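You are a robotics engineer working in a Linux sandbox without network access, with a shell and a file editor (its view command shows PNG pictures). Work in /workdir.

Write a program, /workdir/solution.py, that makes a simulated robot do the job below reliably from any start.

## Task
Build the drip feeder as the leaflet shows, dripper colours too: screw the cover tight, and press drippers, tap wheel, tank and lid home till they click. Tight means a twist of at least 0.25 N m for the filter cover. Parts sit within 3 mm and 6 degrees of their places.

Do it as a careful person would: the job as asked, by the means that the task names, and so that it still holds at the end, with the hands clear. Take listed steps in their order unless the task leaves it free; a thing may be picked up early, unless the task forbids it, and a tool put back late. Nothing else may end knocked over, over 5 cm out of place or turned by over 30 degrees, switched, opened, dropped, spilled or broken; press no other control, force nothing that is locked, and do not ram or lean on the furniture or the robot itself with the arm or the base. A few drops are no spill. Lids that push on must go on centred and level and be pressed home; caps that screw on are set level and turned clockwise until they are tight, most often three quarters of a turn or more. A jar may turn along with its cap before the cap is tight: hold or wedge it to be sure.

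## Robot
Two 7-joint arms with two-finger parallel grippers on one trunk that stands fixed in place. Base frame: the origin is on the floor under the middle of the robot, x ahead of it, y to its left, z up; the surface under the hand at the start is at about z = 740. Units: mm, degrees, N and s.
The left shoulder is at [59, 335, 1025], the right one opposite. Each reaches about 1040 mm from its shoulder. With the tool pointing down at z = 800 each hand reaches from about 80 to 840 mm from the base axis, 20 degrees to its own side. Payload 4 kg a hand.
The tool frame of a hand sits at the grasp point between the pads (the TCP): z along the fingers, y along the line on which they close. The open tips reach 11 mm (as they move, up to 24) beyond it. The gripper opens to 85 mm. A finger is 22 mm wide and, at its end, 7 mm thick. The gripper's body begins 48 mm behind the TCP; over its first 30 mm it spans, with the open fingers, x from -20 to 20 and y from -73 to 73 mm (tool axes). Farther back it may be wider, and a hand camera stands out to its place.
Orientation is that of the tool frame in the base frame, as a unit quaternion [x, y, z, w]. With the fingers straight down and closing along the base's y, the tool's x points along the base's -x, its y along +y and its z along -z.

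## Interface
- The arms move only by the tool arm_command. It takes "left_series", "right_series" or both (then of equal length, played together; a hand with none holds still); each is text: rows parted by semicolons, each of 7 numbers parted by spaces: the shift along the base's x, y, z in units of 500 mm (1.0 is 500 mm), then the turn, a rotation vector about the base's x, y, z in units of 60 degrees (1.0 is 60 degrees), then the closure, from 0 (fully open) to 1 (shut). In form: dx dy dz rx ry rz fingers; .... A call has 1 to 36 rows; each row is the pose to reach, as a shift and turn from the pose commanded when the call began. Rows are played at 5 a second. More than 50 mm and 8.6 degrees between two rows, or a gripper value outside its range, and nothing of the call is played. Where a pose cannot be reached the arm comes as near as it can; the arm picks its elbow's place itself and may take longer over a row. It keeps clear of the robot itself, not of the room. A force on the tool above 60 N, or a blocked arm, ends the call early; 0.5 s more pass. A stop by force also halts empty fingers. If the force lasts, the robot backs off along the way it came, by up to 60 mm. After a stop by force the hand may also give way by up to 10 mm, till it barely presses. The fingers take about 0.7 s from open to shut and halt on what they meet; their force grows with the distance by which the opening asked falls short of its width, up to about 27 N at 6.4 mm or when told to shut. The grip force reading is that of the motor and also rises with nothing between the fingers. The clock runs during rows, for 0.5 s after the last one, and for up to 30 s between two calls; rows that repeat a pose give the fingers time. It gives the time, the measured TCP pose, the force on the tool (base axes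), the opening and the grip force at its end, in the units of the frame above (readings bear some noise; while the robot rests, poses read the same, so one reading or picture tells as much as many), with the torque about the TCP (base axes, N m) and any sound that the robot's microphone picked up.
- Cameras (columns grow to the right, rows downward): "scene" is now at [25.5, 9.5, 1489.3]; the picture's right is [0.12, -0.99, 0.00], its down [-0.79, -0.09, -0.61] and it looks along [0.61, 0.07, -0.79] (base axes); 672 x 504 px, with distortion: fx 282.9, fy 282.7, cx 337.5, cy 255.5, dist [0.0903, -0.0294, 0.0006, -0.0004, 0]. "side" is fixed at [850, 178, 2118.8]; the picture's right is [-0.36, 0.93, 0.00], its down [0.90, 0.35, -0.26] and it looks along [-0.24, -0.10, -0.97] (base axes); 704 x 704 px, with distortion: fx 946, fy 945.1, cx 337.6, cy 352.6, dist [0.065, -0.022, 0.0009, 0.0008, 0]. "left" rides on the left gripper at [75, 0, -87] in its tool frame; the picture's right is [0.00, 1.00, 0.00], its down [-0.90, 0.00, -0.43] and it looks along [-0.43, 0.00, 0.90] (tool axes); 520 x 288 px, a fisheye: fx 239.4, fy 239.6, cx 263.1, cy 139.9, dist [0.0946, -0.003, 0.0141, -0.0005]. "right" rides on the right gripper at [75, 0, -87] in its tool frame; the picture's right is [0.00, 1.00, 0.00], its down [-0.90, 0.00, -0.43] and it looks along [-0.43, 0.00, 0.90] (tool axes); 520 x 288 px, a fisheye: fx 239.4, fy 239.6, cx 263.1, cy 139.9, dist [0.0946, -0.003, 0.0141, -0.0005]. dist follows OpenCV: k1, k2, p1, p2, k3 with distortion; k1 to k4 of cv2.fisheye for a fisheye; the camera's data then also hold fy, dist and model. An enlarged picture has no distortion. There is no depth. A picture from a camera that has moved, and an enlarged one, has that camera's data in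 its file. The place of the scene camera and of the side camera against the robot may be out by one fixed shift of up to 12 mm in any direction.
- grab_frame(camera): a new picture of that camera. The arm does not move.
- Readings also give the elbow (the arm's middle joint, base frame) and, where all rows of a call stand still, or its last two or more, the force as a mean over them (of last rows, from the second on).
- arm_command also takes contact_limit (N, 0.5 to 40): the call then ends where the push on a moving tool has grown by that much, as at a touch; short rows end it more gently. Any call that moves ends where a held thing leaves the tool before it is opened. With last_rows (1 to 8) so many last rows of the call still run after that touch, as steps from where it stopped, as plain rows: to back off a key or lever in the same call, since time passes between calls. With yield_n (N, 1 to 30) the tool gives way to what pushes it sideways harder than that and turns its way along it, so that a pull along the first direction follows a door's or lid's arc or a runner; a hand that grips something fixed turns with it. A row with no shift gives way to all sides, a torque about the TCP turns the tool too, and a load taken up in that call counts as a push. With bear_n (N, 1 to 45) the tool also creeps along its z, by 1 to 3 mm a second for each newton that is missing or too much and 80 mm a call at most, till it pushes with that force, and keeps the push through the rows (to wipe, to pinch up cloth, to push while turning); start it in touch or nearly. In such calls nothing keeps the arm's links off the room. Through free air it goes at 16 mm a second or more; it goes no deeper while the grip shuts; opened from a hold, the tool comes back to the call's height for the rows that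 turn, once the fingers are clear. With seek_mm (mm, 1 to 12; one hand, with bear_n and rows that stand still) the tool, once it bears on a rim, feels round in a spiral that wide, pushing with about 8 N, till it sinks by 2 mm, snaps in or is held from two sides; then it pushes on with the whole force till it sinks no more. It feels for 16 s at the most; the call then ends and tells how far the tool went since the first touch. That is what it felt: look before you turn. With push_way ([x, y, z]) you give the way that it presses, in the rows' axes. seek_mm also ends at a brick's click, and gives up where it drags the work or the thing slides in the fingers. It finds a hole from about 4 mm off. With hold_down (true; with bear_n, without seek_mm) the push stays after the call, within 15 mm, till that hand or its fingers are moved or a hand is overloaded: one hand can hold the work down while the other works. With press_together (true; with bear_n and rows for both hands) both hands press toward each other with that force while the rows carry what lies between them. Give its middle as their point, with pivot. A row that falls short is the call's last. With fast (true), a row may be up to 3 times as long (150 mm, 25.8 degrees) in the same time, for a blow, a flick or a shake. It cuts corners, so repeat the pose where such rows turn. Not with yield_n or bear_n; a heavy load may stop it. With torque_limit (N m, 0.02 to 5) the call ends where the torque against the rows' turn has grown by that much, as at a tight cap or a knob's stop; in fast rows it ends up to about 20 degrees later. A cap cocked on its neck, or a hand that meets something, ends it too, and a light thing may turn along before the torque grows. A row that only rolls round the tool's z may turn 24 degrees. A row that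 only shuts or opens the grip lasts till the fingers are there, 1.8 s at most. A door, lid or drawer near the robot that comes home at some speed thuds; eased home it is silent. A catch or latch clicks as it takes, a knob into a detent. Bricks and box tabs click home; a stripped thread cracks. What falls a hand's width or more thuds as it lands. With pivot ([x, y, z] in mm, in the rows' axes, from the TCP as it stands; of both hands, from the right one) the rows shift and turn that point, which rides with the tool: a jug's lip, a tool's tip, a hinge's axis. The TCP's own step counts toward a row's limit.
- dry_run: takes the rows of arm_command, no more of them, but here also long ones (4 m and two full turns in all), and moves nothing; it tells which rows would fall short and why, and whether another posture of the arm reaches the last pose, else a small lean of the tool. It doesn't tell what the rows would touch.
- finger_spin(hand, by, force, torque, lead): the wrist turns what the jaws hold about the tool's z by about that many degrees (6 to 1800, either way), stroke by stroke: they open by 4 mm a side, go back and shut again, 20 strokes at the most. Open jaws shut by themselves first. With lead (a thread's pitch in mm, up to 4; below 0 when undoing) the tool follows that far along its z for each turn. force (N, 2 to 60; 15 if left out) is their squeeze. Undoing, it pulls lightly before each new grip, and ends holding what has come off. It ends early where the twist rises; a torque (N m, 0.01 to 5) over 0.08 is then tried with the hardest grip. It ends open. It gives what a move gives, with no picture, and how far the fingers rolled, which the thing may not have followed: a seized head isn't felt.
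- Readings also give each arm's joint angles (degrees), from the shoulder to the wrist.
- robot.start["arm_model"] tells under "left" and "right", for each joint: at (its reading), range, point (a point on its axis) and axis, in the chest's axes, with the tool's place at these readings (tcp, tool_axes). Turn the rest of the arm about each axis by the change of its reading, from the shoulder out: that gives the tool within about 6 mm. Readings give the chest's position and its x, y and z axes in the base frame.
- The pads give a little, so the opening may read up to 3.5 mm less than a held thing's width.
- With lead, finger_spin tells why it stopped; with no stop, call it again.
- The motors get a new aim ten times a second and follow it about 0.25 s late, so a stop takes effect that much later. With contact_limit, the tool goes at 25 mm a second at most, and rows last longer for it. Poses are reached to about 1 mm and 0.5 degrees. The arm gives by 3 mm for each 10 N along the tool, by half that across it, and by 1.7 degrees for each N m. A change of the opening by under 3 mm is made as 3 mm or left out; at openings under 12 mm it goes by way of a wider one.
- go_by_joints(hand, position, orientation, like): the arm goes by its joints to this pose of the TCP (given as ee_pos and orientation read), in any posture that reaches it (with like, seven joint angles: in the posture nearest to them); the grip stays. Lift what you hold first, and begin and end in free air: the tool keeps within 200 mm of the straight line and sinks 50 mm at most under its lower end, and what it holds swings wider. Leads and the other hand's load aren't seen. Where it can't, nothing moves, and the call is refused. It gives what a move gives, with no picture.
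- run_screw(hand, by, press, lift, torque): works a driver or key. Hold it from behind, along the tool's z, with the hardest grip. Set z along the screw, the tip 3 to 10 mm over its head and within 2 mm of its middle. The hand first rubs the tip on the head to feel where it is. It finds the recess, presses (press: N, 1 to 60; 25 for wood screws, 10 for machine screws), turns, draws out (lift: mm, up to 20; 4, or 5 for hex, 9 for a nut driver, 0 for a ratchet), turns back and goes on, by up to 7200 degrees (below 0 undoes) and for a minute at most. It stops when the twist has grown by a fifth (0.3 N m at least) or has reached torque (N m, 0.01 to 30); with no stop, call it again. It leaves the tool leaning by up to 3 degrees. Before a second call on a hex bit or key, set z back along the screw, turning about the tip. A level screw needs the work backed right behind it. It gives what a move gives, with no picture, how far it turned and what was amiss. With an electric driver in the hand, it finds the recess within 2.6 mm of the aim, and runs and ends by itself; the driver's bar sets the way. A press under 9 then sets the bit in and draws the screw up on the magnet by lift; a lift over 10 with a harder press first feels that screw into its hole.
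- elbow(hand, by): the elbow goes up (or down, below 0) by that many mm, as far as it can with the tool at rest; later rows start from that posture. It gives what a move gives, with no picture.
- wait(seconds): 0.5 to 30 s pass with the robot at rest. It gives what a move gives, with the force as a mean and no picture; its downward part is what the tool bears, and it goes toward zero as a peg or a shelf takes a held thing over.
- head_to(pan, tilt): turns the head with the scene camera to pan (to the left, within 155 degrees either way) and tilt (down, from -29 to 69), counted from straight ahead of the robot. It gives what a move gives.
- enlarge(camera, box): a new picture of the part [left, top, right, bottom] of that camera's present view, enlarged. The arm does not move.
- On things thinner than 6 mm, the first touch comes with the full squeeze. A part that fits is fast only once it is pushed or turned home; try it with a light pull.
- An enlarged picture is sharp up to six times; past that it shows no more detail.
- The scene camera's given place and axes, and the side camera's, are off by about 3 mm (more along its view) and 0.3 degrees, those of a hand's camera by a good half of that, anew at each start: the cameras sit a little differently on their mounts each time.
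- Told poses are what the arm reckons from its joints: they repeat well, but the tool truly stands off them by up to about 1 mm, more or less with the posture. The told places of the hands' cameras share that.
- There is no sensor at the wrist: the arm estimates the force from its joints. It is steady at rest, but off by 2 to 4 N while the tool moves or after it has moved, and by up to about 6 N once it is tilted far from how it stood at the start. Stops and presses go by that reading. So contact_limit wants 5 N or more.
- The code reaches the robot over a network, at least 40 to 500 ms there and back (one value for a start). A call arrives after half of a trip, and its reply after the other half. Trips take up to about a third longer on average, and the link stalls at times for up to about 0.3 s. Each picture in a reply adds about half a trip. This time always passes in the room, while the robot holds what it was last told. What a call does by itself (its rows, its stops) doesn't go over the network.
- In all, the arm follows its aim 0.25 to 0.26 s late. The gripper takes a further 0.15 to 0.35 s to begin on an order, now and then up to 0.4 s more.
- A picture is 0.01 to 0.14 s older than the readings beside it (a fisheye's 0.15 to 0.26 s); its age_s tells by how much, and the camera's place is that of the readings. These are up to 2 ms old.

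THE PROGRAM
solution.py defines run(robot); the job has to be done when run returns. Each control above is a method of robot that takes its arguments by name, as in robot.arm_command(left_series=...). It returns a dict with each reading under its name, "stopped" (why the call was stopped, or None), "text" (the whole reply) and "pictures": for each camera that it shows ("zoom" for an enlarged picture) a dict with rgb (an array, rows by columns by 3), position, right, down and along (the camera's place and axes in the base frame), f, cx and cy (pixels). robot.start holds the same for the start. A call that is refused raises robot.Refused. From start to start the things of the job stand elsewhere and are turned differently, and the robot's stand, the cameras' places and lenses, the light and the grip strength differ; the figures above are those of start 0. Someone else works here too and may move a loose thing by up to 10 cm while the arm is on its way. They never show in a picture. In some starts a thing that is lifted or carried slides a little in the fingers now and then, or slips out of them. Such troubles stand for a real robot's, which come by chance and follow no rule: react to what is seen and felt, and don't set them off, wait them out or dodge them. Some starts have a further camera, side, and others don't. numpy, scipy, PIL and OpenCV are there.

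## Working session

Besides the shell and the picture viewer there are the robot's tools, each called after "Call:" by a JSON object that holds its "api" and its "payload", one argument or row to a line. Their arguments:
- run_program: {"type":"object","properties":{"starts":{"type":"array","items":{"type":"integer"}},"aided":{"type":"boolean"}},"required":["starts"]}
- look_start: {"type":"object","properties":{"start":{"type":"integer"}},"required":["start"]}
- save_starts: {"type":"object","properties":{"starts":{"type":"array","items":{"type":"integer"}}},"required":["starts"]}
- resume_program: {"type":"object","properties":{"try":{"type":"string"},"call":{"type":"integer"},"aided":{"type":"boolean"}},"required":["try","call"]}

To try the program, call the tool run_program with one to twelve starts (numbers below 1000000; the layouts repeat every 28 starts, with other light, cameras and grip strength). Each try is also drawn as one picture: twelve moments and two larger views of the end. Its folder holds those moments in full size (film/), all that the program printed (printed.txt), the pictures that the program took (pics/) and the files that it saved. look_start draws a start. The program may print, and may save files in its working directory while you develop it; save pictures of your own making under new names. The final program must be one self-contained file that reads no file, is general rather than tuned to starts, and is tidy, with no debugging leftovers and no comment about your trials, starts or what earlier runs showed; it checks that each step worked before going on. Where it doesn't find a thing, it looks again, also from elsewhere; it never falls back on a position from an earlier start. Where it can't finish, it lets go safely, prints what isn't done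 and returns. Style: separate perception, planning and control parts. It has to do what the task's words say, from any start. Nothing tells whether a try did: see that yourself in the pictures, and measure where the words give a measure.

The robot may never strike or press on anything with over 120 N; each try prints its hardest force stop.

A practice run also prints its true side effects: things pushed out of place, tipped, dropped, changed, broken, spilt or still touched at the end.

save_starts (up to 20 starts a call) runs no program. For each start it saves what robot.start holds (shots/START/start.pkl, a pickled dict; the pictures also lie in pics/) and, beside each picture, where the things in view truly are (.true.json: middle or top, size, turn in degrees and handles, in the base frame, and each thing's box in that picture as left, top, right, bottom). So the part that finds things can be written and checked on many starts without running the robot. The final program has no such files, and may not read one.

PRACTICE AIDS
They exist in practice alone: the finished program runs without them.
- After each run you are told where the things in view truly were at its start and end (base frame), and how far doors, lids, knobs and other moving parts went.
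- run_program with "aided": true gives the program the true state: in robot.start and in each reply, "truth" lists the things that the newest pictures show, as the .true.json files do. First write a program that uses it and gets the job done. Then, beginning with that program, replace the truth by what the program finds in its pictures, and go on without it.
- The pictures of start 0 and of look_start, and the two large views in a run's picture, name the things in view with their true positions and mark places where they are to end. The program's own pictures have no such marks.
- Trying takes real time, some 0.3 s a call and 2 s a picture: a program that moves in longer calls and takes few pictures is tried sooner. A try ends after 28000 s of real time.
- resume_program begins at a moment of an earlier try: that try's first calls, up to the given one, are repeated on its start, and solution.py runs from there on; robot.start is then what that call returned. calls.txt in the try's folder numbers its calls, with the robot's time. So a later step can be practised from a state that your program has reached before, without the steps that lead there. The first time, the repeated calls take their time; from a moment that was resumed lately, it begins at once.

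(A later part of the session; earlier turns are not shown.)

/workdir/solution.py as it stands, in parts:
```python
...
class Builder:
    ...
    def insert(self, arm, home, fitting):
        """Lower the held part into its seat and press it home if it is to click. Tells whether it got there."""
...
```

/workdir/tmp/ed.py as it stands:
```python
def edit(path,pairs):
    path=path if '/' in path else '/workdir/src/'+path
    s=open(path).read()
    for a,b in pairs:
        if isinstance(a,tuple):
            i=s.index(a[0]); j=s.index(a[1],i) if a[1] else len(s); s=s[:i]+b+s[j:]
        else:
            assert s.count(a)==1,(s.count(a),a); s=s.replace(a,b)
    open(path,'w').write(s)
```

View /workdir/runs/025_start206/film.png

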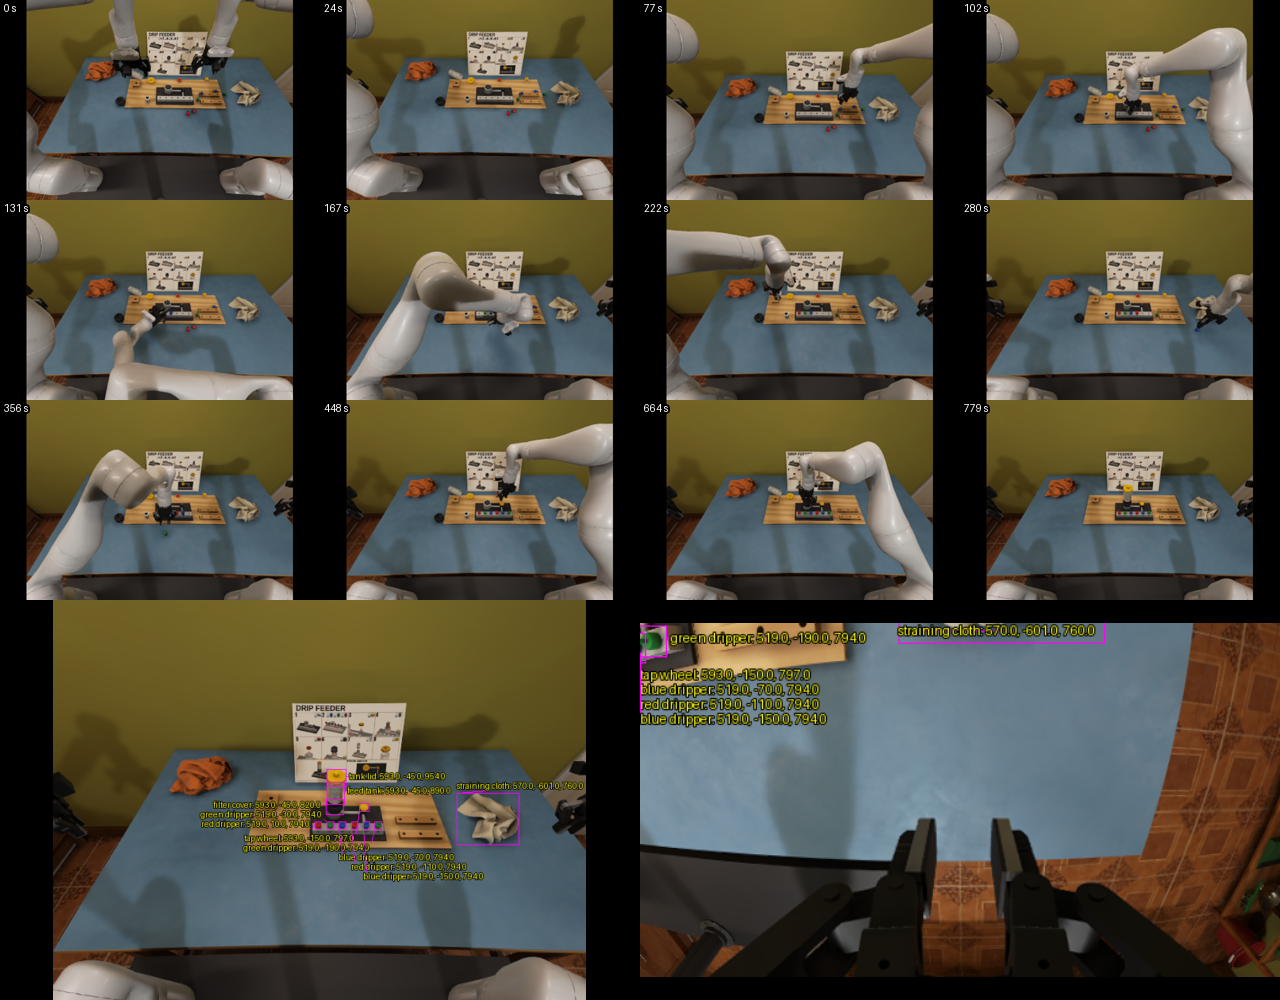

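```bash
cd /workdir && md5sum solution.py old/final_v1.py && wc -l solution.py src/*.py && cat mk.sh && grep -n "def travel" -A70 src/g_cell.py
```

```text
54594cf5db1d91b2bf0ca840598f4aa9  solution.py
54594cf5db1d91b2bf0ca840598f4aa9  old/final_v1.py
  2554 solution.py
   152 src/a_geometry.py
   541 src/b_models.py
   605 src/c_perception.py
   112 src/d_kinematics.py
   159 src/e1_paths.py
   297 src/e2_grasps.py
   192 src/f_control.py
   238 src/g_cell.py
   258 src/h_task.py
  5108 total
#!/bin/bash
cd /workdir; if [ "$1" = final ]; then cat src/*.py > solution.py; else cat src/*.py tmp/dev.py $1 > solution.py; fi; python3 -c "import ast;ast.parse(open('solution.py').read())"; python3 -m pyflakes solution.py 2>/dev/null
27:    def travel(self, arm, goal):
28-        """Bring a hand to a pose by a clear way."""
29-        planner, rest = self.path_planner(arm), []
30-        for _ in range(8):
31-            routes = itertools.chain([rest] if rest else [], planner.routes(arm.joints, arm.tool, goal))
32-            rows = next(filter(arm.can_play, itertools.islice(routes, 12)), None)
33-            if rows is None:
34-                break
35-            batch = arm.one_call(rows)
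36-            arm.play(batch + 2 * batch[-1:])
37-            rest = rows[len(batch):]
38-            if not rest and arm.tool.is_near(goal, 4, 3):
39-                return
40-        raise NoWay(f"the {arm.name} hand finds no clear way")
41-
42-    def withdraw(self, arm):
43-        arm.shift(self.path_planner(arm).way_out(arm.joints, arm.tool), 12)
44-
45-    def park(self, arm):
46-        """Bring a hand to its parking place. With no way there it backs off, so that the next try starts elsewhere."""
47-        place = parking_place(arm.model.side)
48-        if norm(arm.tool.p - place) < 20:
49-            return
50-        goals = [Frame(place, tool_axes(yaw)) for yaw in AZIMUTHS]
51-        rated = [arm.model.best_posture(goal, arm.joints) for goal in goals]
52-        costs = [cost + np.abs(joints - arm.joints).max() / 100 for joints, cost in rated]
53-        try:
54-            self.travel(arm, goals[np.argmin(costs)])
55-        except NoWay:
56-            self.withdraw(arm)
57-            raise
58-
59-    def make_room(self, working=None):
60-        """Park the arms that are not the working one."""
61-        for arm in self.arms:
62-            if arm is not working:
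63-                self.park(arm)
64-
65-    def visit(self, arm, pose, opening):
66-        self.make_room(arm)
67-        arm.asked_opening = opening
68-        self.travel(arm, pose)
69-
70-    def tour(self, stops):
71-        """Go to each of these (arm, pose) that can be reached, and give the arm once it is there."""
72-        for arm, pose in stops:
73-            if np.isfinite(pose_cost(self.world, arm, pose)):
74-                try:
75-                    self.visit(arm, pose, Arm.FULL_OPENING)
76-                except NoWay:
77-                    continue
78-                yield arm
79-
80-    def calibrate(self, arm):
81-        """Find out where a hand's camera truly sits, against one background or another."""
82-        for place in (parking_place(arm.model.side), vec(450, 250 * arm.model.side, 1000)):
83-            arm.asked_opening = 60
84-            self.travel(arm, Frame(place, arm.tool.R))
85-            view = arm.camera.look(arm.tool.to_world([(0, -45, 0), (0, 45, 0), (0, 0, 20)]))
86-            error = find_camera_error(view, arm.gripper)
87-            if error is not None:
88-                arm.camera.correction = error
89-                return
90-
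91-    def overview(self, pan):
92-        """A large picture of the whole table from the head."""
93-        self.make_room()
94-        self.link.call("head_to", pan=pan, tilt=50)
95-        picture = self.link.call("grab_frame", camera="scene")["pictures"]["scene"]
96-        self.head = Camera(self.link, "scene", picture, lambda: Frame(np.zeros(3), np.eye(3)))
97-        return self.head.scan(SURVEY_CORNERS, 4, 2)
```

```bash
cd /workdir && grep -n "BRISK\|def rows_between\|def interpolate\|def path_rows\|def stepped" -r src/*.py | head -50; ls runs 2>/dev/null | tail; ls
```

```text
src/e1_paths.py:10:BRISK, GENTLE = (46.0, 8.2), (18.0, 6.0)   # shift and turn from row to row, of an empty and of a loaded hand
src/g_cell.py:25:        return PathPlanner(arm.model, solids, np.vstack(spheres), GENTLE if arm.load else BRISK)
025_start202
025_start203
025_start204
025_start205
025_start206
025_start207
025_start208
025_start209
025_start210
025_start211
mk.sh
old
pics
runs
shots
solution.py
src
start0
tmp
```

```bash
cd /workdir && cat src/e1_paths.py src/f_control.py
```

```text
# ----------------------------------------------------------------------------------------
# Planning: free space and paths
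# ----------------------------------------------------------------------------------------

ARCHES = np.array([(0, 0, 0), (0, 0, 30), (0, 0, 70), (-40, 0, 120), (-100, 0, 60), (-120, 0, 180)], float)
PATH_ROOM = 22.0   # the gap that a travelling hand keeps
FOREARM_ROOM = 30.0
BRISK, GENTLE = (46.0, 8.2), (18.0, 6.0)   # shift and turn from row to row, of an empty and of a loaded hand


def parking_place(side):
    return vec(380, 560 * side, 1000)


def obstacles(world, model, without=None):
    """The solids that this arm must keep off, the other, parked hand among them."""
    parked = Cylinder(parking_place(-model.side) + 200 * UP, UP, 220, 100)
    return world.solids(without) + [parked]


def clearance(solids, p, R, spheres, cap=30.0):
    """Least gap (up to `cap`) between the solids and spheres carried by each of the tool poses."""
    points = (spheres[:, :3] @ R.transpose(0, 2, 1) + p[:, None]).reshape(-1, 3)
    radii = np.tile(spheres[:, 3], len(p))
    gaps = np.full(len(points), cap)
    low, high = (points - radii[:, None]).min(0) - cap, (points + radii[:, None]).max(0) + cap
    for solid in solids:
        if (solid.centre + solid.extent > low).all() and (solid.centre - solid.extent < high).all():
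            near = np.flatnonzero(points[:, 2] - radii - cap < solid.centre[2] + solid.extent[2])
            gaps[near] = np.minimum(gaps[near], solid.distance(points[near]) - radii[near])
    return gaps.reshape(len(p), -1).min(1)


def shortfall(value, wanted):
    """0 when a clearance is as wanted, 1 when there is none."""
    return np.clip(1 - value / wanted, 0, None)


def part_spheres(part):
    """Spheres that enclose a part."""
    shape = part.shape
    heights = np.linspace(-1, 1, 5) * max(shape.half - shape.radius / 2, 0)
    return np.array([(*part.at(h), 1.15 * shape.radius) for h in heights])


def path_shares():
    """Along a fine path: how much of the way is done, and how much of the arch is risen."""
    share = np.linspace(0, 1, 121)
    return share * share * (3 - 2 * share), np.sin(np.pi / 2 * np.clip(np.minimum(share, 1 - share) / 0.3, 0, 1))


def straight_path(start, goal, long_way):
    """Tool poses of a straight travel that rolls the short or the long way round."""
    swing = align(start.R[:, 2], goal.R[:, 2])
    twist = rotvec(start.R.T @ swing.T @ goal.R)[2]
    twist -= 360 * np.sign(twist) * long_way
    travel, _ = path_shares()
    return (start.p + np.outer(travel, goal.p - start.p),
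            turns(np.outer(travel, rotvec(swing))) @ start.R @ turn(UP, travel * twist))


def joint_path(model, joints, end, start, goal):
    """Tool poses of a travel on which all joints move evenly."""
    travel, _ = path_shares()
    p, R, _, _ = model.forward(joints + np.outer(travel, end - joints))
    p += np.outer(1 - travel, start.p - p[0]) + np.outer(travel, goal.p - p[-1])
    return p, turns(np.outer(1 - travel, rotvec(start.R @ R[0].T)) + np.outer(travel, rotvec(goal.R @ R[-1].T))) @ R


def space_rows(p, R, step, turn_step):
    """Pick from a fine path the poses that make rows of even length, gentler at both ends."""
    length = np.r_[0, np.cumsum(np.maximum(norm(np.diff(p, axis=0)) / step, turn_between(R[1:], R[:-1]) / turn_step))]
    ease = min(0.4, length[-1] / 3)
    marks = np.r_[np.linspace(ease, length[-1] - ease, int(np.ceil(length[-1] - 2 * ease)) + 1), length[-1]]
    at = np.interp(marks, length, np.arange(len(p)))
    before = np.minimum(at.astype(int), len(p) - 2)
    return [Frame(p[i] + s * (p[i + 1] - p[i]), turns(s * rotvec(R[i + 1] @ R[i].T)) @ R[i])
            for i, s in zip(before, at - before)]


class PathPlanner:
    """Finds clear ways that an arm can follow; `spheres` stand for its hand and what that holds."""

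    def __init__(self, model, solids, spheres, pace):
        self.model, self.solids, self.spheres, self.pace = model, solids, spheres, pace

    def gaps(self, p, R):
        return clearance(self.solids, p, R, self.spheres)

    def follow(self, joints, rows):
        """The posture in which the rows leave the arm; None if it cannot follow them or its forearm has no room."""
        postures = [joints]
        for row in rows:
            postures.append(self.model.follow(postures[-1], row))
            if postures[-1] is None:
                return None
        gaps = clearance(self.solids, *self.model.forearm(np.array(postures)), FOREARM_ROOM)
        return postures[-1] if gaps.min() > gaps[0] - 10 else None

    def arched(self, joints, p, R):
        """The rows of the lowest arch of a path that is clear and can be followed, and the posture at its end."""
        ends, tries = self.gaps(p[[0, -1]], R[[0, -1]]), 0
        for lift in ARCHES:
            raised = p + np.outer(path_shares()[1], lift)
            needed = np.minimum(ends[0] + norm(raised - p[0]) / 8, ends[1] + norm(raised - p[-1]) / 8) - 1
            if tries < 3 and (self.gaps(raised[::2], R[::2]) >= np.minimum(needed[::2], PATH_ROOM)).all():
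                rows, tries = space_rows(raised, R, *self.pace), tries + 1
                posture = self.follow(joints, rows)
                if posture is not None:
                    return rows, posture
        return None, None

    def legs(self, joints, start, goal):
        """Direct ways into a fair posture as (rows, posture at the end), best first."""
        model, found = self.model, []
        end, fair = model.best_posture(goal, joints)
        for path in (straight_path(start, goal, False), straight_path(start, goal, True),
                     joint_path(model, joints, end, start, goal)):
            rows, posture = self.arched(joints, *path)
            excess = model.cost(posture, model.swivel(posture)) - min(fair, 6) if rows else np.inf
            if excess < 3.5:
                found.append((excess + len(rows) * self.pace[1] / 120, rows, posture))
                if found[-1][0] < 2.2:
                    break
        return [leg[1:] for leg in sorted(found, key=lambda leg: leg[0])]

    def waypoints(self, start, goal):
        """Free poses to go by when there is no direct way: backed off from either end, then out in the open."""
        poses = [end.shifted(rise * UP - back * end.R[:, 2])
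                 for back, rise in ((70, 30), (20, 110)) for end in (start, goal)]
        places = vec(500, 200 * self.model.side, 1020), vec(620, 380 * self.model.side, 1020)
        poses += [Frame(place, R) for place in places for R in (goal.R, start.R)]
        poses += [Frame(place, tool_axes(yaw, lean)) for lean in (0.0, 45.0, -45.0) for place in places
                  for yaw in (0.0, 90.0, 270.0, 180.0)]
        return [pose for pose in poses if self.gaps(pose.p[None], pose.R[None])[0] > 10]

    def routes(self, joints, start, goal):
        """The rows of ways to the goal, the direct ones first."""
        for rows, _ in self.legs(joints, start, goal):
            yield rows
        for waypoint in self.waypoints(start, goal):
            for first, posture in self.legs(joints, start, waypoint):
                for second, _ in self.legs(posture, waypoint, goal):
                    yield first + second

    def way_out(self, joints, start):
        """The straight shift that best takes the hand clear of what it has let go."""
        shares, back = np.linspace(0.15, 1, 7), -start.R[:, 2]

        def merit(shift):
            gaps = self.gaps(start.p + np.outer(shares, shift), np.tile(start.R, (len(shares), 1, 1)))
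            reachable = self.follow(joints, [start.shifted(shift * share) for share in shares[::3]]) is not None
            return 5 * min(gaps.min(), 3) + gaps[-1] + 30 * reachable

        inward = unit(self.model.shoulder - start.p)
        ways = back, back + UP, UP, UP + back + inward / 2, back + inward / 2
        return max((60 * unit(way) for way in ways), key=merit)


# ----------------------------------------------------------------------------------------
# Control: the link to the robot, the cameras and the motions of one arm
# ----------------------------------------------------------------------------------------

class Trouble(Exception):
    """A step that did not work and may be tried again."""
    weight = 1   # how many setbacks it counts for


class NoWay(Trouble):
    """A hand cannot get to a pose."""


class NoGrasp(Trouble):
    """The next part is not to be found, or no hand can take it."""
    weight = 4


class Link:
    """Calls the robot and keeps its newest readings."""

    def __init__(self, robot):
        self.robot = robot
        self.readings = dict(robot.start)
        self.clicks = 0   # how often a part was heard to snap in
        self.pops = 0     # and to spring out again

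    def call(self, name, **arguments):
        try:
            reply = getattr(self.robot, name)(**arguments)
        except self.robot.Refused as refusal:
            raise Trouble(f"{name} was refused: {refusal}") from refusal
        self.readings.update(reply)
        sounds = " ".join(re.findall(r"^heard:(.*)", reply["text"], re.MULTILINE))
        self.clicks += len(re.findall("snap|click", sounds))
        self.pops += sounds.count("pop")
        return reply

    @property
    def latched(self):
        """How many parts are snapped in, by what was heard."""
        return self.clicks - self.pops


class Camera:
    """Takes enlarged pictures. `correction` is how far it truly sits from its told place on its carrier."""

    def __init__(self, link, name, picture, carrier):
        self.link, self.name, self.carrier = link, name, carrier
        self.whole = View.of(picture)
        self.mount = carrier().inverse() @ self.whole.frame
        self.fisheye, self.distortion = picture.get("model") == "fisheye", picture.get("dist", (0, 0))[:2]
        self.correction = np.zeros(3)

    def pixels(self, points):
        """Where points show in the whole, distorted picture."""
        local = (self.carrier() @ self.mount).to_local(points)
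        radius = norm(local[..., :2])[..., None] + 1e-9
        spread = np.arctan2(radius, local[..., 2:])
        spread = spread if self.fisheye else np.tan(np.minimum(spread, 0.95))
        bent = spread * (1 + self.distortion[0] * spread ** 2 + self.distortion[1] * spread ** 4)
        return self.whole.middle + self.whole.focal * bent * local[..., :2] / radius

    def sees(self, points):
        pixels = self.pixels(points)
        return ((pixels > 0) & (pixels < self.whole.size)).all()

    def enlarge(self, middle, half):
        half = half * min(1, *((self.whole.size / 2 - 0.1) / half))
        middle = np.clip(middle, half + 0.05, self.whole.size - half - 0.05)
        reply = self.link.call("enlarge", camera=self.name, box=np.r_[middle - half, middle + half].tolist())
        view = View.of(reply["pictures"]["zoom"])
        view.frame = view.frame.shifted(self.carrier().R @ self.correction)
        return view

    def look(self, points):
        """A square picture that just holds these points."""
        pixels = self.pixels(points)
        return self.enlarge((pixels.min(0) + pixels.max(0)) / 2, np.full(2, max(*np.ptp(pixels, axis=0), 48) / 2))

    def scan(self, points, columns=3, rows=2):
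        """A large picture of these points, put together from tiles."""
        pixels = np.clip(self.pixels(points), 0, self.whole.size)
        low, high = pixels.min(0), pixels.max(0)
        half = self.whole.size * (0.53 * (high - low) / (columns, rows) / self.whole.size).max()
        step = (high - low) / (columns, rows)
        return View.mosaic([self.enlarge(low + (vec(column, row) + 0.5) * step, half)
                            for row in range(rows) for column in range(columns)])


class Arm:
    """One arm with its gripper and its camera."""

    FULL_OPENING = 85.2
    MOST_ROWS = 34   # of a call's 36, two are kept for coming to rest

    def __init__(self, link, name):
        self.link, self.name = link, name
        chest = Frame(vec(*link.readings["chest position"]), np.array(link.readings["chest axes"]).T)
        self.model = ArmModel(link.readings["arm_model"][name], chest)
        self.camera = Camera(link, name, link.robot.start["pictures"][name], lambda: self.tool)
        self.asked_opening = self.FULL_OPENING
        self.load = None   # the part in the fingers, in the tool frame

    def reading(self, key):
        return np.array(self.link.readings[f"{self.name}_{key}"], float)

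    @property
    def tool(self):
        return Frame(self.reading("ee_pos"), Rotation.from_quat(self.reading("orientation")).as_matrix())

    @property
    def joints(self):
        return self.reading("joint angles")

    @property
    def opening(self):
        return float(self.reading("opening"))

    @property
    def gripper(self):
        return Gripper(self.tool, self.opening)

    @property
    def gripping(self):
        return self.opening > self.asked_opening + 1

    @property
    def held(self):
        return self.load.moved(self.tool)

    def series(self, poses):
        """The rows that lead through these poses, as the argument of a call."""
        tool, closure = self.tool, 1 - self.asked_opening / self.FULL_OPENING
        rows = [(*(pose.p - tool.p) / 500, *rotvec(pose.R @ tool.R.T) / 60, closure) for pose in poses]
        return {f"{self.name}_series": ";".join(" ".join(f"{v:.6f}" for v in row) for row in rows)}

    def one_call(self, poses):
        """As many of the poses as one call can hold: its turns count from its start, up to half a turn."""
        angles = turn_between(np.array([pose.R for pose in poses[:self.MOST_ROWS]]), self.tool.R)
        return poses[:np.argmax(np.r_[angles > 165, True])]

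    def can_play(self, poses):
        return "fall short" not in self.link.call("dry_run", **self.series(self.one_call(poses)))["text"]

    def play(self, poses, **options):
        """One call. A stop is trouble unless the options ask for one; then it is told.

        Fingers that lose their load open at once, so that they seize nothing else.
        """
        load, opening = self.load, self.opening
        stopped = self.link.call("arm_command", **self.series(poses), **options)["stopped"]
        if load and (not self.gripping or stopped and self.opening < opening - 2.5):
            self.release(opening + 2 * FINGER_ROOM)
            raise Trouble(f"the {load.name} has slipped out of the fingers")
        if stopped and not options:
            raise Trouble(f"the {self.name} arm was {stopped}")
        return bool(stopped)

    def move(self, target, step=25.0, **options):
        """Go straight to a pose, `step` mm a row, easing out at the end."""
        shift, spin = target.p - self.tool.p, rotvec(target.R @ self.tool.R.T)
        count = int(np.clip(np.ceil(max(norm(shift) / step, norm(spin) / 6)), 1, self.MOST_ROWS))
        shares = np.r_[np.arange(1, count) / count, 1 - 0.3 / count, 1]
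        return self.play([Frame(self.tool.p + s * shift, turns(s * spin) @ self.tool.R) for s in shares], **options)

    def feel_to(self, target, step=5.0):
        """Go straight to a pose, but stop at a touch. Tells whether the hand got there."""
        return not self.move(target, step, contact_limit=8) or norm(self.tool.p - target.p) < 3

    def shift(self, by, step=25.0, **options):
        return self.move(self.tool.shifted(by), step, **options)

    def press(self, force, **options):
        self.play([self.tool] * 8, bear_n=force, push_way=[0, 0, -1], **options)

    def set_fingers(self, opening):
        self.asked_opening = float(np.clip(opening, 0, self.FULL_OPENING))
        self.link.call("arm_command", **self.series([self.tool] * 3))

    def release(self, opening):
        self.load = None
        self.set_fingers(opening)

    def spin(self, degrees, torque, pitch):
        """Turn a cap clockwise; tells how far the fingers rolled and whether the twist rose to `torque`."""
        text = self.link.call("finger_spin", hand=self.name, by=degrees, force=60, torque=torque, lead=pitch)["text"]
        self.asked_opening = self.opening
        rolled = re.search(r"fingers rolled: (-?[\d.]+)", text)
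        return float(rolled[1]) if rolled else 0.0, "rose to the torque asked for" in text
```

```bash
cd /workdir && cat src/g_cell.py src/h_task.py
```

```text
# ----------------------------------------------------------------------------------------
# Control: moving about the table and looking at it
# ----------------------------------------------------------------------------------------

SURVEY_CORNERS = np.array([(380, -760, TABLE_Z), (380, 760, TABLE_Z), (170, 0, TABLE_Z), (1060, 0, 1010)])
CUBE = np.vstack([np.eye(3), -np.eye(3)])


class Workcell:
    """Both arms and the head, and what they have found out about the table."""

    def __init__(self, robot):
        self.link = Link(robot)
        self.arms = [Arm(self.link, name) for name in ("left", "right")]
        self.head = None
        self.world = None
        self.doubted = []   # parts that are to be sought elsewhere than they were thought to be

    def path_planner(self, arm):
        spheres = [Gripper.spheres(arm.opening),
                   part_spheres(arm.load) if arm.load else Gripper.finger_spheres(arm.asked_opening)]
        solids = obstacles(self.world, arm.model) + self.world.heaps if self.world else []
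        return PathPlanner(arm.model, solids, np.vstack(spheres), GENTLE if arm.load else BRISK)

    def travel(self, arm, goal):
        """Bring a hand to a pose by a clear way."""
        planner, rest = self.path_planner(arm), []
        for _ in range(8):
            routes = itertools.chain([rest] if rest else [], planner.routes(arm.joints, arm.tool, goal))
            rows = next(filter(arm.can_play, itertools.islice(routes, 12)), None)
            if rows is None:
                break
            batch = arm.one_call(rows)
            arm.play(batch + 2 * batch[-1:])
            rest = rows[len(batch):]
            if not rest and arm.tool.is_near(goal, 4, 3):
                return
        raise NoWay(f"the {arm.name} hand finds no clear way")

    def withdraw(self, arm):
        arm.shift(self.path_planner(arm).way_out(arm.joints, arm.tool), 12)

    def park(self, arm):
        """Bring a hand to its parking place. With no way there it backs off, so that the next try starts elsewhere."""
        place = parking_place(arm.model.side)
        if norm(arm.tool.p - place) < 20:
            return
        goals = [Frame(place, tool_axes(yaw)) for yaw in AZIMUTHS]
        rated = [arm.model.best_posture(goal, arm.joints) for goal in goals]
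        costs = [cost + np.abs(joints - arm.joints).max() / 100 for joints, cost in rated]
        try:
            self.travel(arm, goals[np.argmin(costs)])
        except NoWay:
            self.withdraw(arm)
            raise

    def make_room(self, working=None):
        """Park the arms that are not the working one."""
        for arm in self.arms:
            if arm is not working:
                self.park(arm)

    def visit(self, arm, pose, opening):
        self.make_room(arm)
        arm.asked_opening = opening
        self.travel(arm, pose)

    def tour(self, stops):
        """Go to each of these (arm, pose) that can be reached, and give the arm once it is there."""
        for arm, pose in stops:
            if np.isfinite(pose_cost(self.world, arm, pose)):
                try:
                    self.visit(arm, pose, Arm.FULL_OPENING)
                except NoWay:
                    continue
                yield arm

    def calibrate(self, arm):
        """Find out where a hand's camera truly sits, against one background or another."""
        for place in (parking_place(arm.model.side), vec(450, 250 * arm.model.side, 1000)):
            arm.asked_opening = 60
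            self.travel(arm, Frame(place, arm.tool.R))
            view = arm.camera.look(arm.tool.to_world([(0, -45, 0), (0, 45, 0), (0, 0, 20)]))
            error = find_camera_error(view, arm.gripper)
            if error is not None:
                arm.camera.correction = error
                return

    def overview(self, pan):
        """A large picture of the whole table from the head."""
        self.make_room()
        self.link.call("head_to", pan=pan, tilt=50)
        picture = self.link.call("grab_frame", camera="scene")["pictures"]["scene"]
        self.head = Camera(self.link, "scene", picture, lambda: Frame(np.zeros(3), np.eye(3)))
        return self.head.scan(SURVEY_CORNERS, 4, 2)

    def get_bearings(self):
        """Find the fixtures, what the leaflet asks for, and the parts."""
        self.world = None
        for arm in self.arms:
            self.calibrate(arm)
        for pan in (0, 15, -15):
            view = self.overview(pan)
            world = find_fixtures(view)
            if min(world.board.score, world.feeder.score, world.leaflet.score) > LEAST_SCORE:
                break
        else:
            raise Trouble("the board, the feeder's base or the leaflet is not to be seen")
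        self.world, rough = world, world.feeder
        self.locate_feeder()
        self.head.correction = world.feeder.centre - rough.centre
        motion = Frame(self.head.correction, np.eye(3))
        view.frame, world.leaflet = motion @ view.frame, world.leaflet.moved(motion)
        world.board = Board(Frame(vec(*motion.to_world(world.board.centre)[:2], BOARD_Z), world.board.frame.R))
        colours = self.read_leaflet(view)
        world.seats = [Part(shape, COLOURS.get(shape) or colours[i], world.feeder.frame.to_world(place), UP)
                       for shape, fitting in FITTINGS.items() for i, place in enumerate(fitting.places)]
        world.loose = find_loose(view, world, world.missing(), False)
        world.heaps = find_heaps(view, world)
        self.sweep()

    def locate_feeder(self):
        """Measure the place of the feeder's base from close by."""
        world, rough = self.world, self.world.feeder
        rise = max([200] + [part.centre[2] + part.shape.half + 80 - BOARD_Z for part in world.built])
        place = vec(*rough.centre[:2], BOARD_Z)
        for arm in self.tour(plan_overlooks(world, self.arms, place, rise)):
            feeder = find_fixture(arm.camera.look(rough.solids()[0].corners()), Feeder, [place], 1)
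            if feeder.score > 0.45:
                world.move_feeder(feeder)
                return
        raise Trouble("the feeder's base is not to be made out")

    def read_leaflet(self, overview):
        """The dripper colours: from the overview, from a closer picture or with a hand's camera."""
        def views():
            yield overview
            self.make_room()
            yield self.head.look(panel)
            for arm in self.tour(plan_overlooks(self.world, self.arms, panel.mean(0) - 130 * X, 160)):
                yield arm.camera.look(panel)

        leaflet = self.world.leaflet
        panel = leaflet.sheet.to_world([(0, 0, 0), (0, -leaflet.WIDTH / 2, 0),
                                        (0, -leaflet.WIDTH / 4, leaflet.LENGTH / 3)])
        for view in views():
            colours = read_colour_order(view, leaflet)
            if colours:
                return colours
        raise Trouble("the leaflet's dripper colours are not to be read")

    def survey(self):
        """Look at the whole table again."""
        self.make_room()
        world, view = self.world, self.head.scan(SURVEY_CORNERS, 4, 2)
        feeder = find_fixture(view, Feeder, [world.feeder.centre], 2)
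        moved = feeder.score > LEAST_SCORE and not feeder.frame.is_near(world.feeder.frame, 5, 2)
        if moved:
            world.move_feeder(feeder)
        kinds = [seat.kind for seat in world.seats]
        world.take_in(find_loose(view, world, kinds, hidden_by(view, solids_of(self.doubted))))
        world.heaps = find_heaps(view, world)
        if moved:
            self.locate_feeder()
        self.sweep()
        if world.missing():
            self.doubted = []

    def doubt(self, part):
        self.world.forget(part)
        self.doubted.append(part)

    def sweep(self):
        """Look for the missing parts with the hands' cameras, from one place after another."""
        world = self.world
        stops = ((arm, Frame(vec(x, y * arm.model.side, 1030), tool_axes(yaw)))
                 for x, yaw in ((470, 180), (640, 0), (370, 0)) for arm in self.arms for y in (130, 480)
                 if world.missing())
        for arm in self.tour(stops):
            view = arm.camera.scan(arm.tool.to_world((-30, 0, 290) + CUBE * (220, 300, 0)), 2, 2)
            hidden = hidden_by(view, arm.gripper.solids() + solids_of(world.loose), 3)
            world.loose += find_loose(view, world, world.missing(), hidden)

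    def look_again(self, arm, part):
        """A loose part as a hand's camera finds it now."""
        view = arm.camera.look(part.centre + (part.shape.half + part.shape.radius + 15) * CUBE)
        self.world.forget(part)
        found = find_again(view, self.world, part, arm.gripper)
        if found is None:
            self.doubt(part)
            raise Trouble(f"the {part.name} is not where it was")
        self.world.loose.append(found)
        return found

    def look_at_load(self, arm, strict=True):
        view = arm.camera.look(arm.held.centre + (arm.load.shape.size + 8) * CUBE)
        part = fit_held(view, arm.gripper, arm.held)
        if part is not None:
            arm.load = part.moved(arm.tool.inverse())
        elif strict:
            raise Trouble(f"the {arm.load.name} is not to be made out in the fingers")

    def track_feeder(self, arm, point):
        """The feeder's base is loose and creeps: find it anew, as this arm reckons it, most truly around a point."""
        world = self.world
        blockers = arm.gripper.solids() + solids_of(world.loose + ([arm.held] if arm.load else []))
        feeder = fit_feeder(arm.camera.look(point + 150 * CUBE), world, point, blockers, 12)
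        if feeder is None:
            raise Trouble("the feeder is not where it was")
        world.move_feeder(feeder)
        world.move_feeder(fit_feeder(arm.camera.look(point + 65 * CUBE), world, point, blockers, 2) or feeder)

    def look_at_seat(self, arm, seat):
        """Where the middle of the held part is to go. The seal follows the screen, which has some play."""
        self.track_feeder(arm, seat.at(-seat.shape.half))
        if seat.shape is not SEAL:
            return seat.centre
        screen = self.world.built[-1]
        blockers = arm.gripper.solids() + arm.held.solids() + self.world.feeder.solids()
        screen = fit_upright(arm.camera.look(seat.centre + 40 * CUBE), screen, blockers) or screen
        return vec(*screen.centre[:2], seat.centre[2])

    def inspect(self, arm, seat, rise=0.0):
        """Look aslant at a part let go `rise` over its seat. Gives it as it sits, and whether that is right."""
        self.travel(arm, plan_inspection(self.world, arm, seat.at(seat.shape.half + rise)))
        self.track_feeder(arm, seat.centre)
        wanted = replace(seat, centre=seat.centre + rise * UP)
        view = arm.camera.look(wanted.centre + (seat.shape.size + 15) * CUBE)
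        blockers = arm.gripper.solids() + self.world.floors()
        part = fit_seated(view, wanted, blockers)
        if part is None:
            return wanted, False
        offset = norm(cross(part.centre - wanted.centre, unit(part.centre - view.eye)))   # across the line of sight
        if offset > 2.7 or angle_between(part.axis, UP) > 5.5:
            return part, False
        return fit_upright(view, wanted, blockers) or wanted, True


# ----------------------------------------------------------------------------------------
# Control: building the feeder
# ----------------------------------------------------------------------------------------

class Builder:
    """Takes the leaflet's steps one by one, checks each, and starts a step afresh after trouble."""

    MOST_ROUNDS, MOST_SETBACKS = 90, 24
    PUSHES = (12, 18, 25, 34)   # forces (N) that are tried in turn till a part clicks
    PITCH = 3.0                 # of the cover's thread
    MOST_TURN = 1700.0          # degrees by which it is turned in one go
    SNUG, TIGHT = 0.4, 0.6      # twists (N m) that end its run down and its last pull

    def __init__(self, robot):
        self.cell = Workcell(robot)
        self.ready = False      # the table has been measured
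        self.upset = False      # something went wrong, and the table has to be looked at again
        self.on_thread = False  # the cover rests on its thread and has yet to be screwed down
        self.threaded = 0.0     # how far it has been turned
        self.patience = 0       # how often a part was shifted since one was last built in
        self.planned = []       # the tool poses of the attempt under way

    @property
    def world(self):
        return self.cell.world

    def undone(self):
        return [seat.name for seat in self.world.seats] if self.ready else ["all of the feeder"]

    def report(self):
        if self.undone():
            return f"Not done: {', '.join(self.undone())}."
        if self.cell.link.latched < sum(FITTINGS[part.shape].clicks for part in self.world.built):
            return "Not done: all parts are in their places, but one was heard to spring out of its catch."
        return "The drip feeder is built."

    def fetch(self, grasp):
        """Look at a part from close by and pick it up. Gives the grasp as made, or None if it no longer suits."""
        arm = grasp.arm
        self.cell.visit(arm, grasp.standoff, grasp.opening)
        planner = GraspPlanner(self.world, arm, self.cell.look_again(arm, grasp.part), close=True)
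        grasp = (planner.fitting if grasp.seat else planner.shifting)(grasp.cost + 2.5)
        if grasp is None or not grasp.standoff.is_near(arm.tool, 30, 25):
            return None
        arm.asked_opening = grasp.opening
        arm.move(grasp.standoff)
        arm.move(grasp.tool.shifted(-30 * grasp.tool.R[:, 2]))
        if not arm.feel_to(grasp.tool):
            arm.move(grasp.standoff)
            raise Trouble(f"the fingers met something on their way to the {grasp.part.name}")
        arm.set_fingers(grasp.width - 5 if FITTINGS[grasp.part.shape].soft else 0)
        if not arm.gripping:
            arm.move(grasp.standoff)
            raise Trouble(f"the fingers missed the {grasp.part.name}")
        self.world.forget(grasp.part)
        arm.load = grasp.part.moved(arm.tool.inverse())
        if grasp.seat:
            arm.load.centre[1] = 0
        arm.shift(50 * UP, 15)
        return grasp

    def lay_down(self, arm, goal):
        self.cell.travel(arm, goal.shifted(HOVER * UP))
        arm.move(goal, 5, contact_limit=6)
        part = arm.held
        self.world.loose.append(part)
        arm.release(arm.opening + 16)
        self.cell.withdraw(arm)
        if arm.camera.sees(np.vstack(part.hulls())):
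            self.cell.look_again(arm, part)

    def line_up(self, arm, seat):
        """Bring the held part just over its mate. Gives the tool pose that would put it home."""
        entry = FITTINGS[seat.shape].entry
        for _ in range(4):
            self.cell.look_at_load(arm)
            part, target = arm.held, self.cell.look_at_seat(arm, seat)
            home = arm.tool.turned(align(part.axis, UP), part.centre).shifted(target - part.centre)
            above = home.shifted((entry + 7) * UP)
            settled = arm.tool.is_near(above, 2, 4)
            if not arm.tool.is_near(home.shifted((arm.tool.p - home.p) * UP), 5, 10):
                home = GraspPlanner(self.world, arm, part, close=True).seating(home, replace(seat, centre=target))
                if home is None:
                    raise Trouble(f"the {part.name} has slid too far in the fingers")
                self.cell.travel(arm, home.shifted((entry + HOVER) * UP))
            elif not arm.feel_to(above, 8):
                arm.shift(HOVER * UP)
                raise Trouble(f"the {part.name} meets something over its place")
            elif settled:
                return home
        raise Trouble(f"the {seat.name} does not come to rest over its place")

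    def insert(self, arm, home, fitting):
        """Lower the held part into its seat and press it home if it is to click. Tells whether it got there."""
        def gap():
            return (arm.tool.p - home.p)[2] - fitting.thread

        link, latched = self.cell.link, self.cell.link.latched
        arm.move(home.shifted((fitting.thread - (6 if fitting.clicks else 2)) * UP), 2.5, contact_limit=6)
        if gap() > 3.5 and not fitting.soft:
            arm.press(self.PUSHES[0], seek_mm=4)
        if not fitting.clicks:
            return gap() < 3.5
        for force in self.PUSHES:
            if gap() < 6:
                self.press_till_quiet(arm, force)
            if link.latched > latched:
                return True
        return False

    def press_till_quiet(self, arm, force):
        """After a click at the very end of a push the arm springs back and may undo it, so the push is repeated."""
        for _ in range(3):
            clicks = self.cell.link.clicks
            arm.press(force)
            if self.cell.link.clicks == clicks:
                return

    def install(self, grasp):
        arm, seat, fitting = grasp.arm, grasp.seat, FITTINGS[grasp.seat.shape]
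        hover = (fitting.entry + HOVER) * UP
        self.cell.travel(arm, grasp.goal.shifted(hover))
        for _ in range(3):
            home = self.line_up(arm, seat)
            if self.insert(arm, home, fitting):
                break
            arm.move(home.shifted(hover), 8)
        else:
            raise Trouble(f"the {seat.name} does not go home")
        part, pops = replace(seat, centre=seat.centre + fitting.thread * UP, spoke=arm.held.spoke), self.cell.link.pops
        self.world.loose.append(part)
        arm.release(grasp.width + 2 * FINGER_ROOM)
        if fitting.clicks and self.cell.link.pops == pops:
            self.tick_off(seat, part)
        self.cell.withdraw(arm)
        if not fitting.clicks:
            part = self.check_seated(arm, seat, fitting.thread)
            self.on_thread = bool(fitting.thread)
            if not self.on_thread:
                self.tick_off(seat, part)

    def check_seated(self, arm, seat, rise):
        """The part that was let go at this seat, as it sits there. It counts as loose until it is ticked off."""
        part, right = self.cell.inspect(arm, seat, rise)
        self.world.loose = [other for other in self.world.loose if other.shape is not seat.shape] + [part]
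        if not right:
            raise Trouble(f"the {seat.name} does not sit right")
        return part

    def tick_off(self, seat, part):
        self.world.forget(part)
        self.world.seats.remove(seat)
        self.world.built.append(part)
        self.patience, self.cell.doubted, self.world.shunned = 0, [], []

    def screw_cover(self):
        """Screw the cover down. If it jams on the way, it is undone again, to be set on afresh."""
        seat = self.world.seats[0]
        plan = plan_screwing(self.world, self.cell.arms, seat.at(FITTINGS[COVER].thread))
        if plan is None:
            raise Trouble("no hand reaches the filter cover from above")
        arm, before, there = plan
        self.planned, place = [before, there], seat.centre
        self.cell.visit(arm, before, 2 * COVER.radius + 18)
        self.cell.track_feeder(arm, seat.centre)
        before, there = before.shifted(seat.centre - place), there.shifted(seat.centre - place)
        if not arm.feel_to(there):
            arm.move(before)
            raise Trouble("the fingers met something on their way to the filter cover")
        tight, turned = False, 0.0
        while not tight and turned < self.MOST_TURN - 10:
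            rolled, snug = arm.spin(self.MOST_TURN - turned, self.SNUG, self.PITCH)
            tight, turned = snug and rolled < 10, turned + max(rolled, 30)
            if snug:
                arm.spin(20, self.TIGHT, self.PITCH)
        self.threaded += turned
        if tight and self.threaded < 180 * FITTINGS[COVER].thread / self.PITCH:
            arm.spin(-self.threaded - 90, 1.0, -self.PITCH)
            arm.release(2 * COVER.radius + 18)
            self.on_thread, self.threaded = False, 0.0
        arm.move(Frame(before.p, align(arm.tool.R[:, 2], before.R[:, 2]) @ arm.tool.R), 12)
        if not tight or not self.on_thread:
            raise Trouble("the filter cover does not screw down tight")
        self.tick_off(seat, self.check_seated(arm, seat, 0.0))
        self.on_thread = False

    def put_aside(self, arm):
        """Lay down in the open whatever a hand still holds."""
        if arm.load:
            self.cell.look_at_load(arm, strict=False)
            goal, _ = GraspPlanner(self.world, arm, arm.held).laying(arm.tool, arm.joints, arm.opening)
            if goal is None:
                raise Trouble(f"there is no room to lay the {arm.load.name} down")
            self.planned = [goal]
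            self.lay_down(arm, goal)

    def advance(self):
        """Do the next thing that is to be done."""
        self.planned = []
        if not self.ready:
            self.cell.get_bearings()
            self.ready, self.upset = True, False
        if self.upset:
            for arm in self.cell.arms:
                self.put_aside(arm)
            self.cell.survey()
            self.upset = False
        if self.on_thread:
            self.screw_cover()
            return
        grasp = plan_next_grasp(self.world, self.cell.arms, self.patience)
        if grasp is None:
            for part in self.world.wanted():
                self.cell.doubt(part)
            raise NoGrasp(f"the {self.world.seats[0].name} is not found, or not within reach")
        self.planned = [grasp.tool, grasp.goal]
        grasp = self.fetch(grasp)
        if grasp and grasp.seat:
            self.install(grasp)
        elif grasp:
            self.patience += 1
            self.lay_down(grasp.arm, grasp.goal)
        else:
            self.world.shunned += self.planned[:1]

    def let_go(self, arm):
        """Free a hand for good: its load is lowered till it touches, and the hand is parked."""
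        if arm.load:
            arm.shift((TABLE_Z - arm.held.centre[2]) * UP, 5, contact_limit=6)
            self.world.loose.append(arm.held)
            arm.release(arm.opening + 16)
            self.cell.withdraw(arm)
        self.cell.park(arm)

    def build(self):
        setbacks = 0
        for _ in range(self.MOST_ROUNDS):
            if not self.undone() or setbacks >= self.MOST_SETBACKS:
                break
            try:
                self.advance()
            except Trouble as trouble:
                print(f"Setback: {trouble}.")
                setbacks, self.upset = setbacks + trouble.weight, True
                if self.ready:
                    self.world.shunned += self.planned
        for step, arm in itertools.product((self.put_aside, self.let_go), self.cell.arms):
            try:
                step(arm)
            except Trouble as trouble:
                print(f"While clearing the hands: {trouble}.")
        print(self.report())


def run(robot):
    Builder(robot).build()
```

```bash
cd /workdir && cat runs/025_start210/printed.txt; echo ----; cat runs/025_start211/printed.txt; echo; head -c 1500 runs/025_start210/calls.txt; ls runs/025_start210
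```

```text
Setback: arm_command was refused: row 1 steps farther than a row can; nothing moved.
The drip feeder is built.
----
Setback: arm_command was refused: row 1 steps farther than a row can; nothing moved.
The drip feeder is built.

1 0.2 s dry_run
2 5.4 s arm_command
3 5.5 s dry_run
4 10.6 s arm_command
5 10.7 s dry_run
6 12.6 s arm_command
7 12.7 s enlarge
8 13.1 s dry_run
9 19.1 s arm_command
10 19.2 s dry_run
11 24.6 s arm_command
12 24.7 s dry_run
13 26.7 s arm_command
14 26.8 s enlarge
15 28.0 s head_to
16 28.1 s grab_frame
17 28.2 s enlarge
18 28.4 s enlarge
19 28.5 s enlarge
20 28.6 s enlarge
21 28.8 s enlarge
22 29.0 s enlarge
23 29.1 s enlarge
24 29.2 s enlarge
25 34.7 s dry_run
26 39.8 s arm_command
27 39.9 s dry_run
28 44.9 s arm_command
29 45.0 s dry_run
30 45.2 s dry_run
31 49.0 s arm_command
32 49.1 s enlarge
33 49.2 s dry_run
34 50.8 s arm_command
35 50.9 s enlarge
36 52.0 s head_to
37 52.1 s grab_frame
38 52.3 s enlarge
39 52.4 s enlarge
40 52.5 s enlarge
41 52.7 s enlarge
42 52.8 s enlarge
43 52.9 s enlarge
44 53.1 s enlarge
45 53.2 s enlarge
46 58.5 s dry_run
47 62.4 s arm_command
48 62.5 s enlarge
49 92.6 s dry_run
50 96.8 s arm_command
51 97.0 s dry_run
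52 102.2 s arm_command
53 102.3 s dry_run
54 103.7 s arm_command
55 103.8 s enlarge
56 106.0 s arm_command
57 107.2 s arm_command
58 109.2 s arm_command
59 110.8 s arm_command
60 112.4 s arm_command
61 112.8 s dry_run
62 120.4 s arm_command
63 120.5 s enlarge
64 120.7 s enlarge
65 121.1 s enlarge
66 122.5 s arm_command
67 122.6 s enlarge
68 122.9 s enlarge
69 123.3 s enlarge
70 124.5 s arm_command
71 127.3 s arm_command
72 129.5 s arm_command
73 131.7 s arm_command
74 133.7 s arm_command
75 135.7 s arm_command
76 140.7 s dry_run
77 14calls.txt
film
film.png
pics
printed.txt
solution.py
```

```bash
cd /workdir && python3 - <<'E'
import sys
sys.path.insert(0,'/workdir/tmp')
from ed import edit
edit('src/g_cell.py',[("""            rest = rows[len(batch):]
""","""            rest = rows[len(batch) - 1:] if len(batch) < len(rows) else []
""")])
E
./mk.sh final; diff old/final_v1.py solution.py; md5sum solution.py; cp solution.py old/final_v2.py
```

```text
2095c2095
<             rest = rows[len(batch):]
---
>             rest = rows[len(batch) - 1:] if len(batch) < len(rows) else []
2371e615c10ce264cc472160ec925e13  solution.py
```

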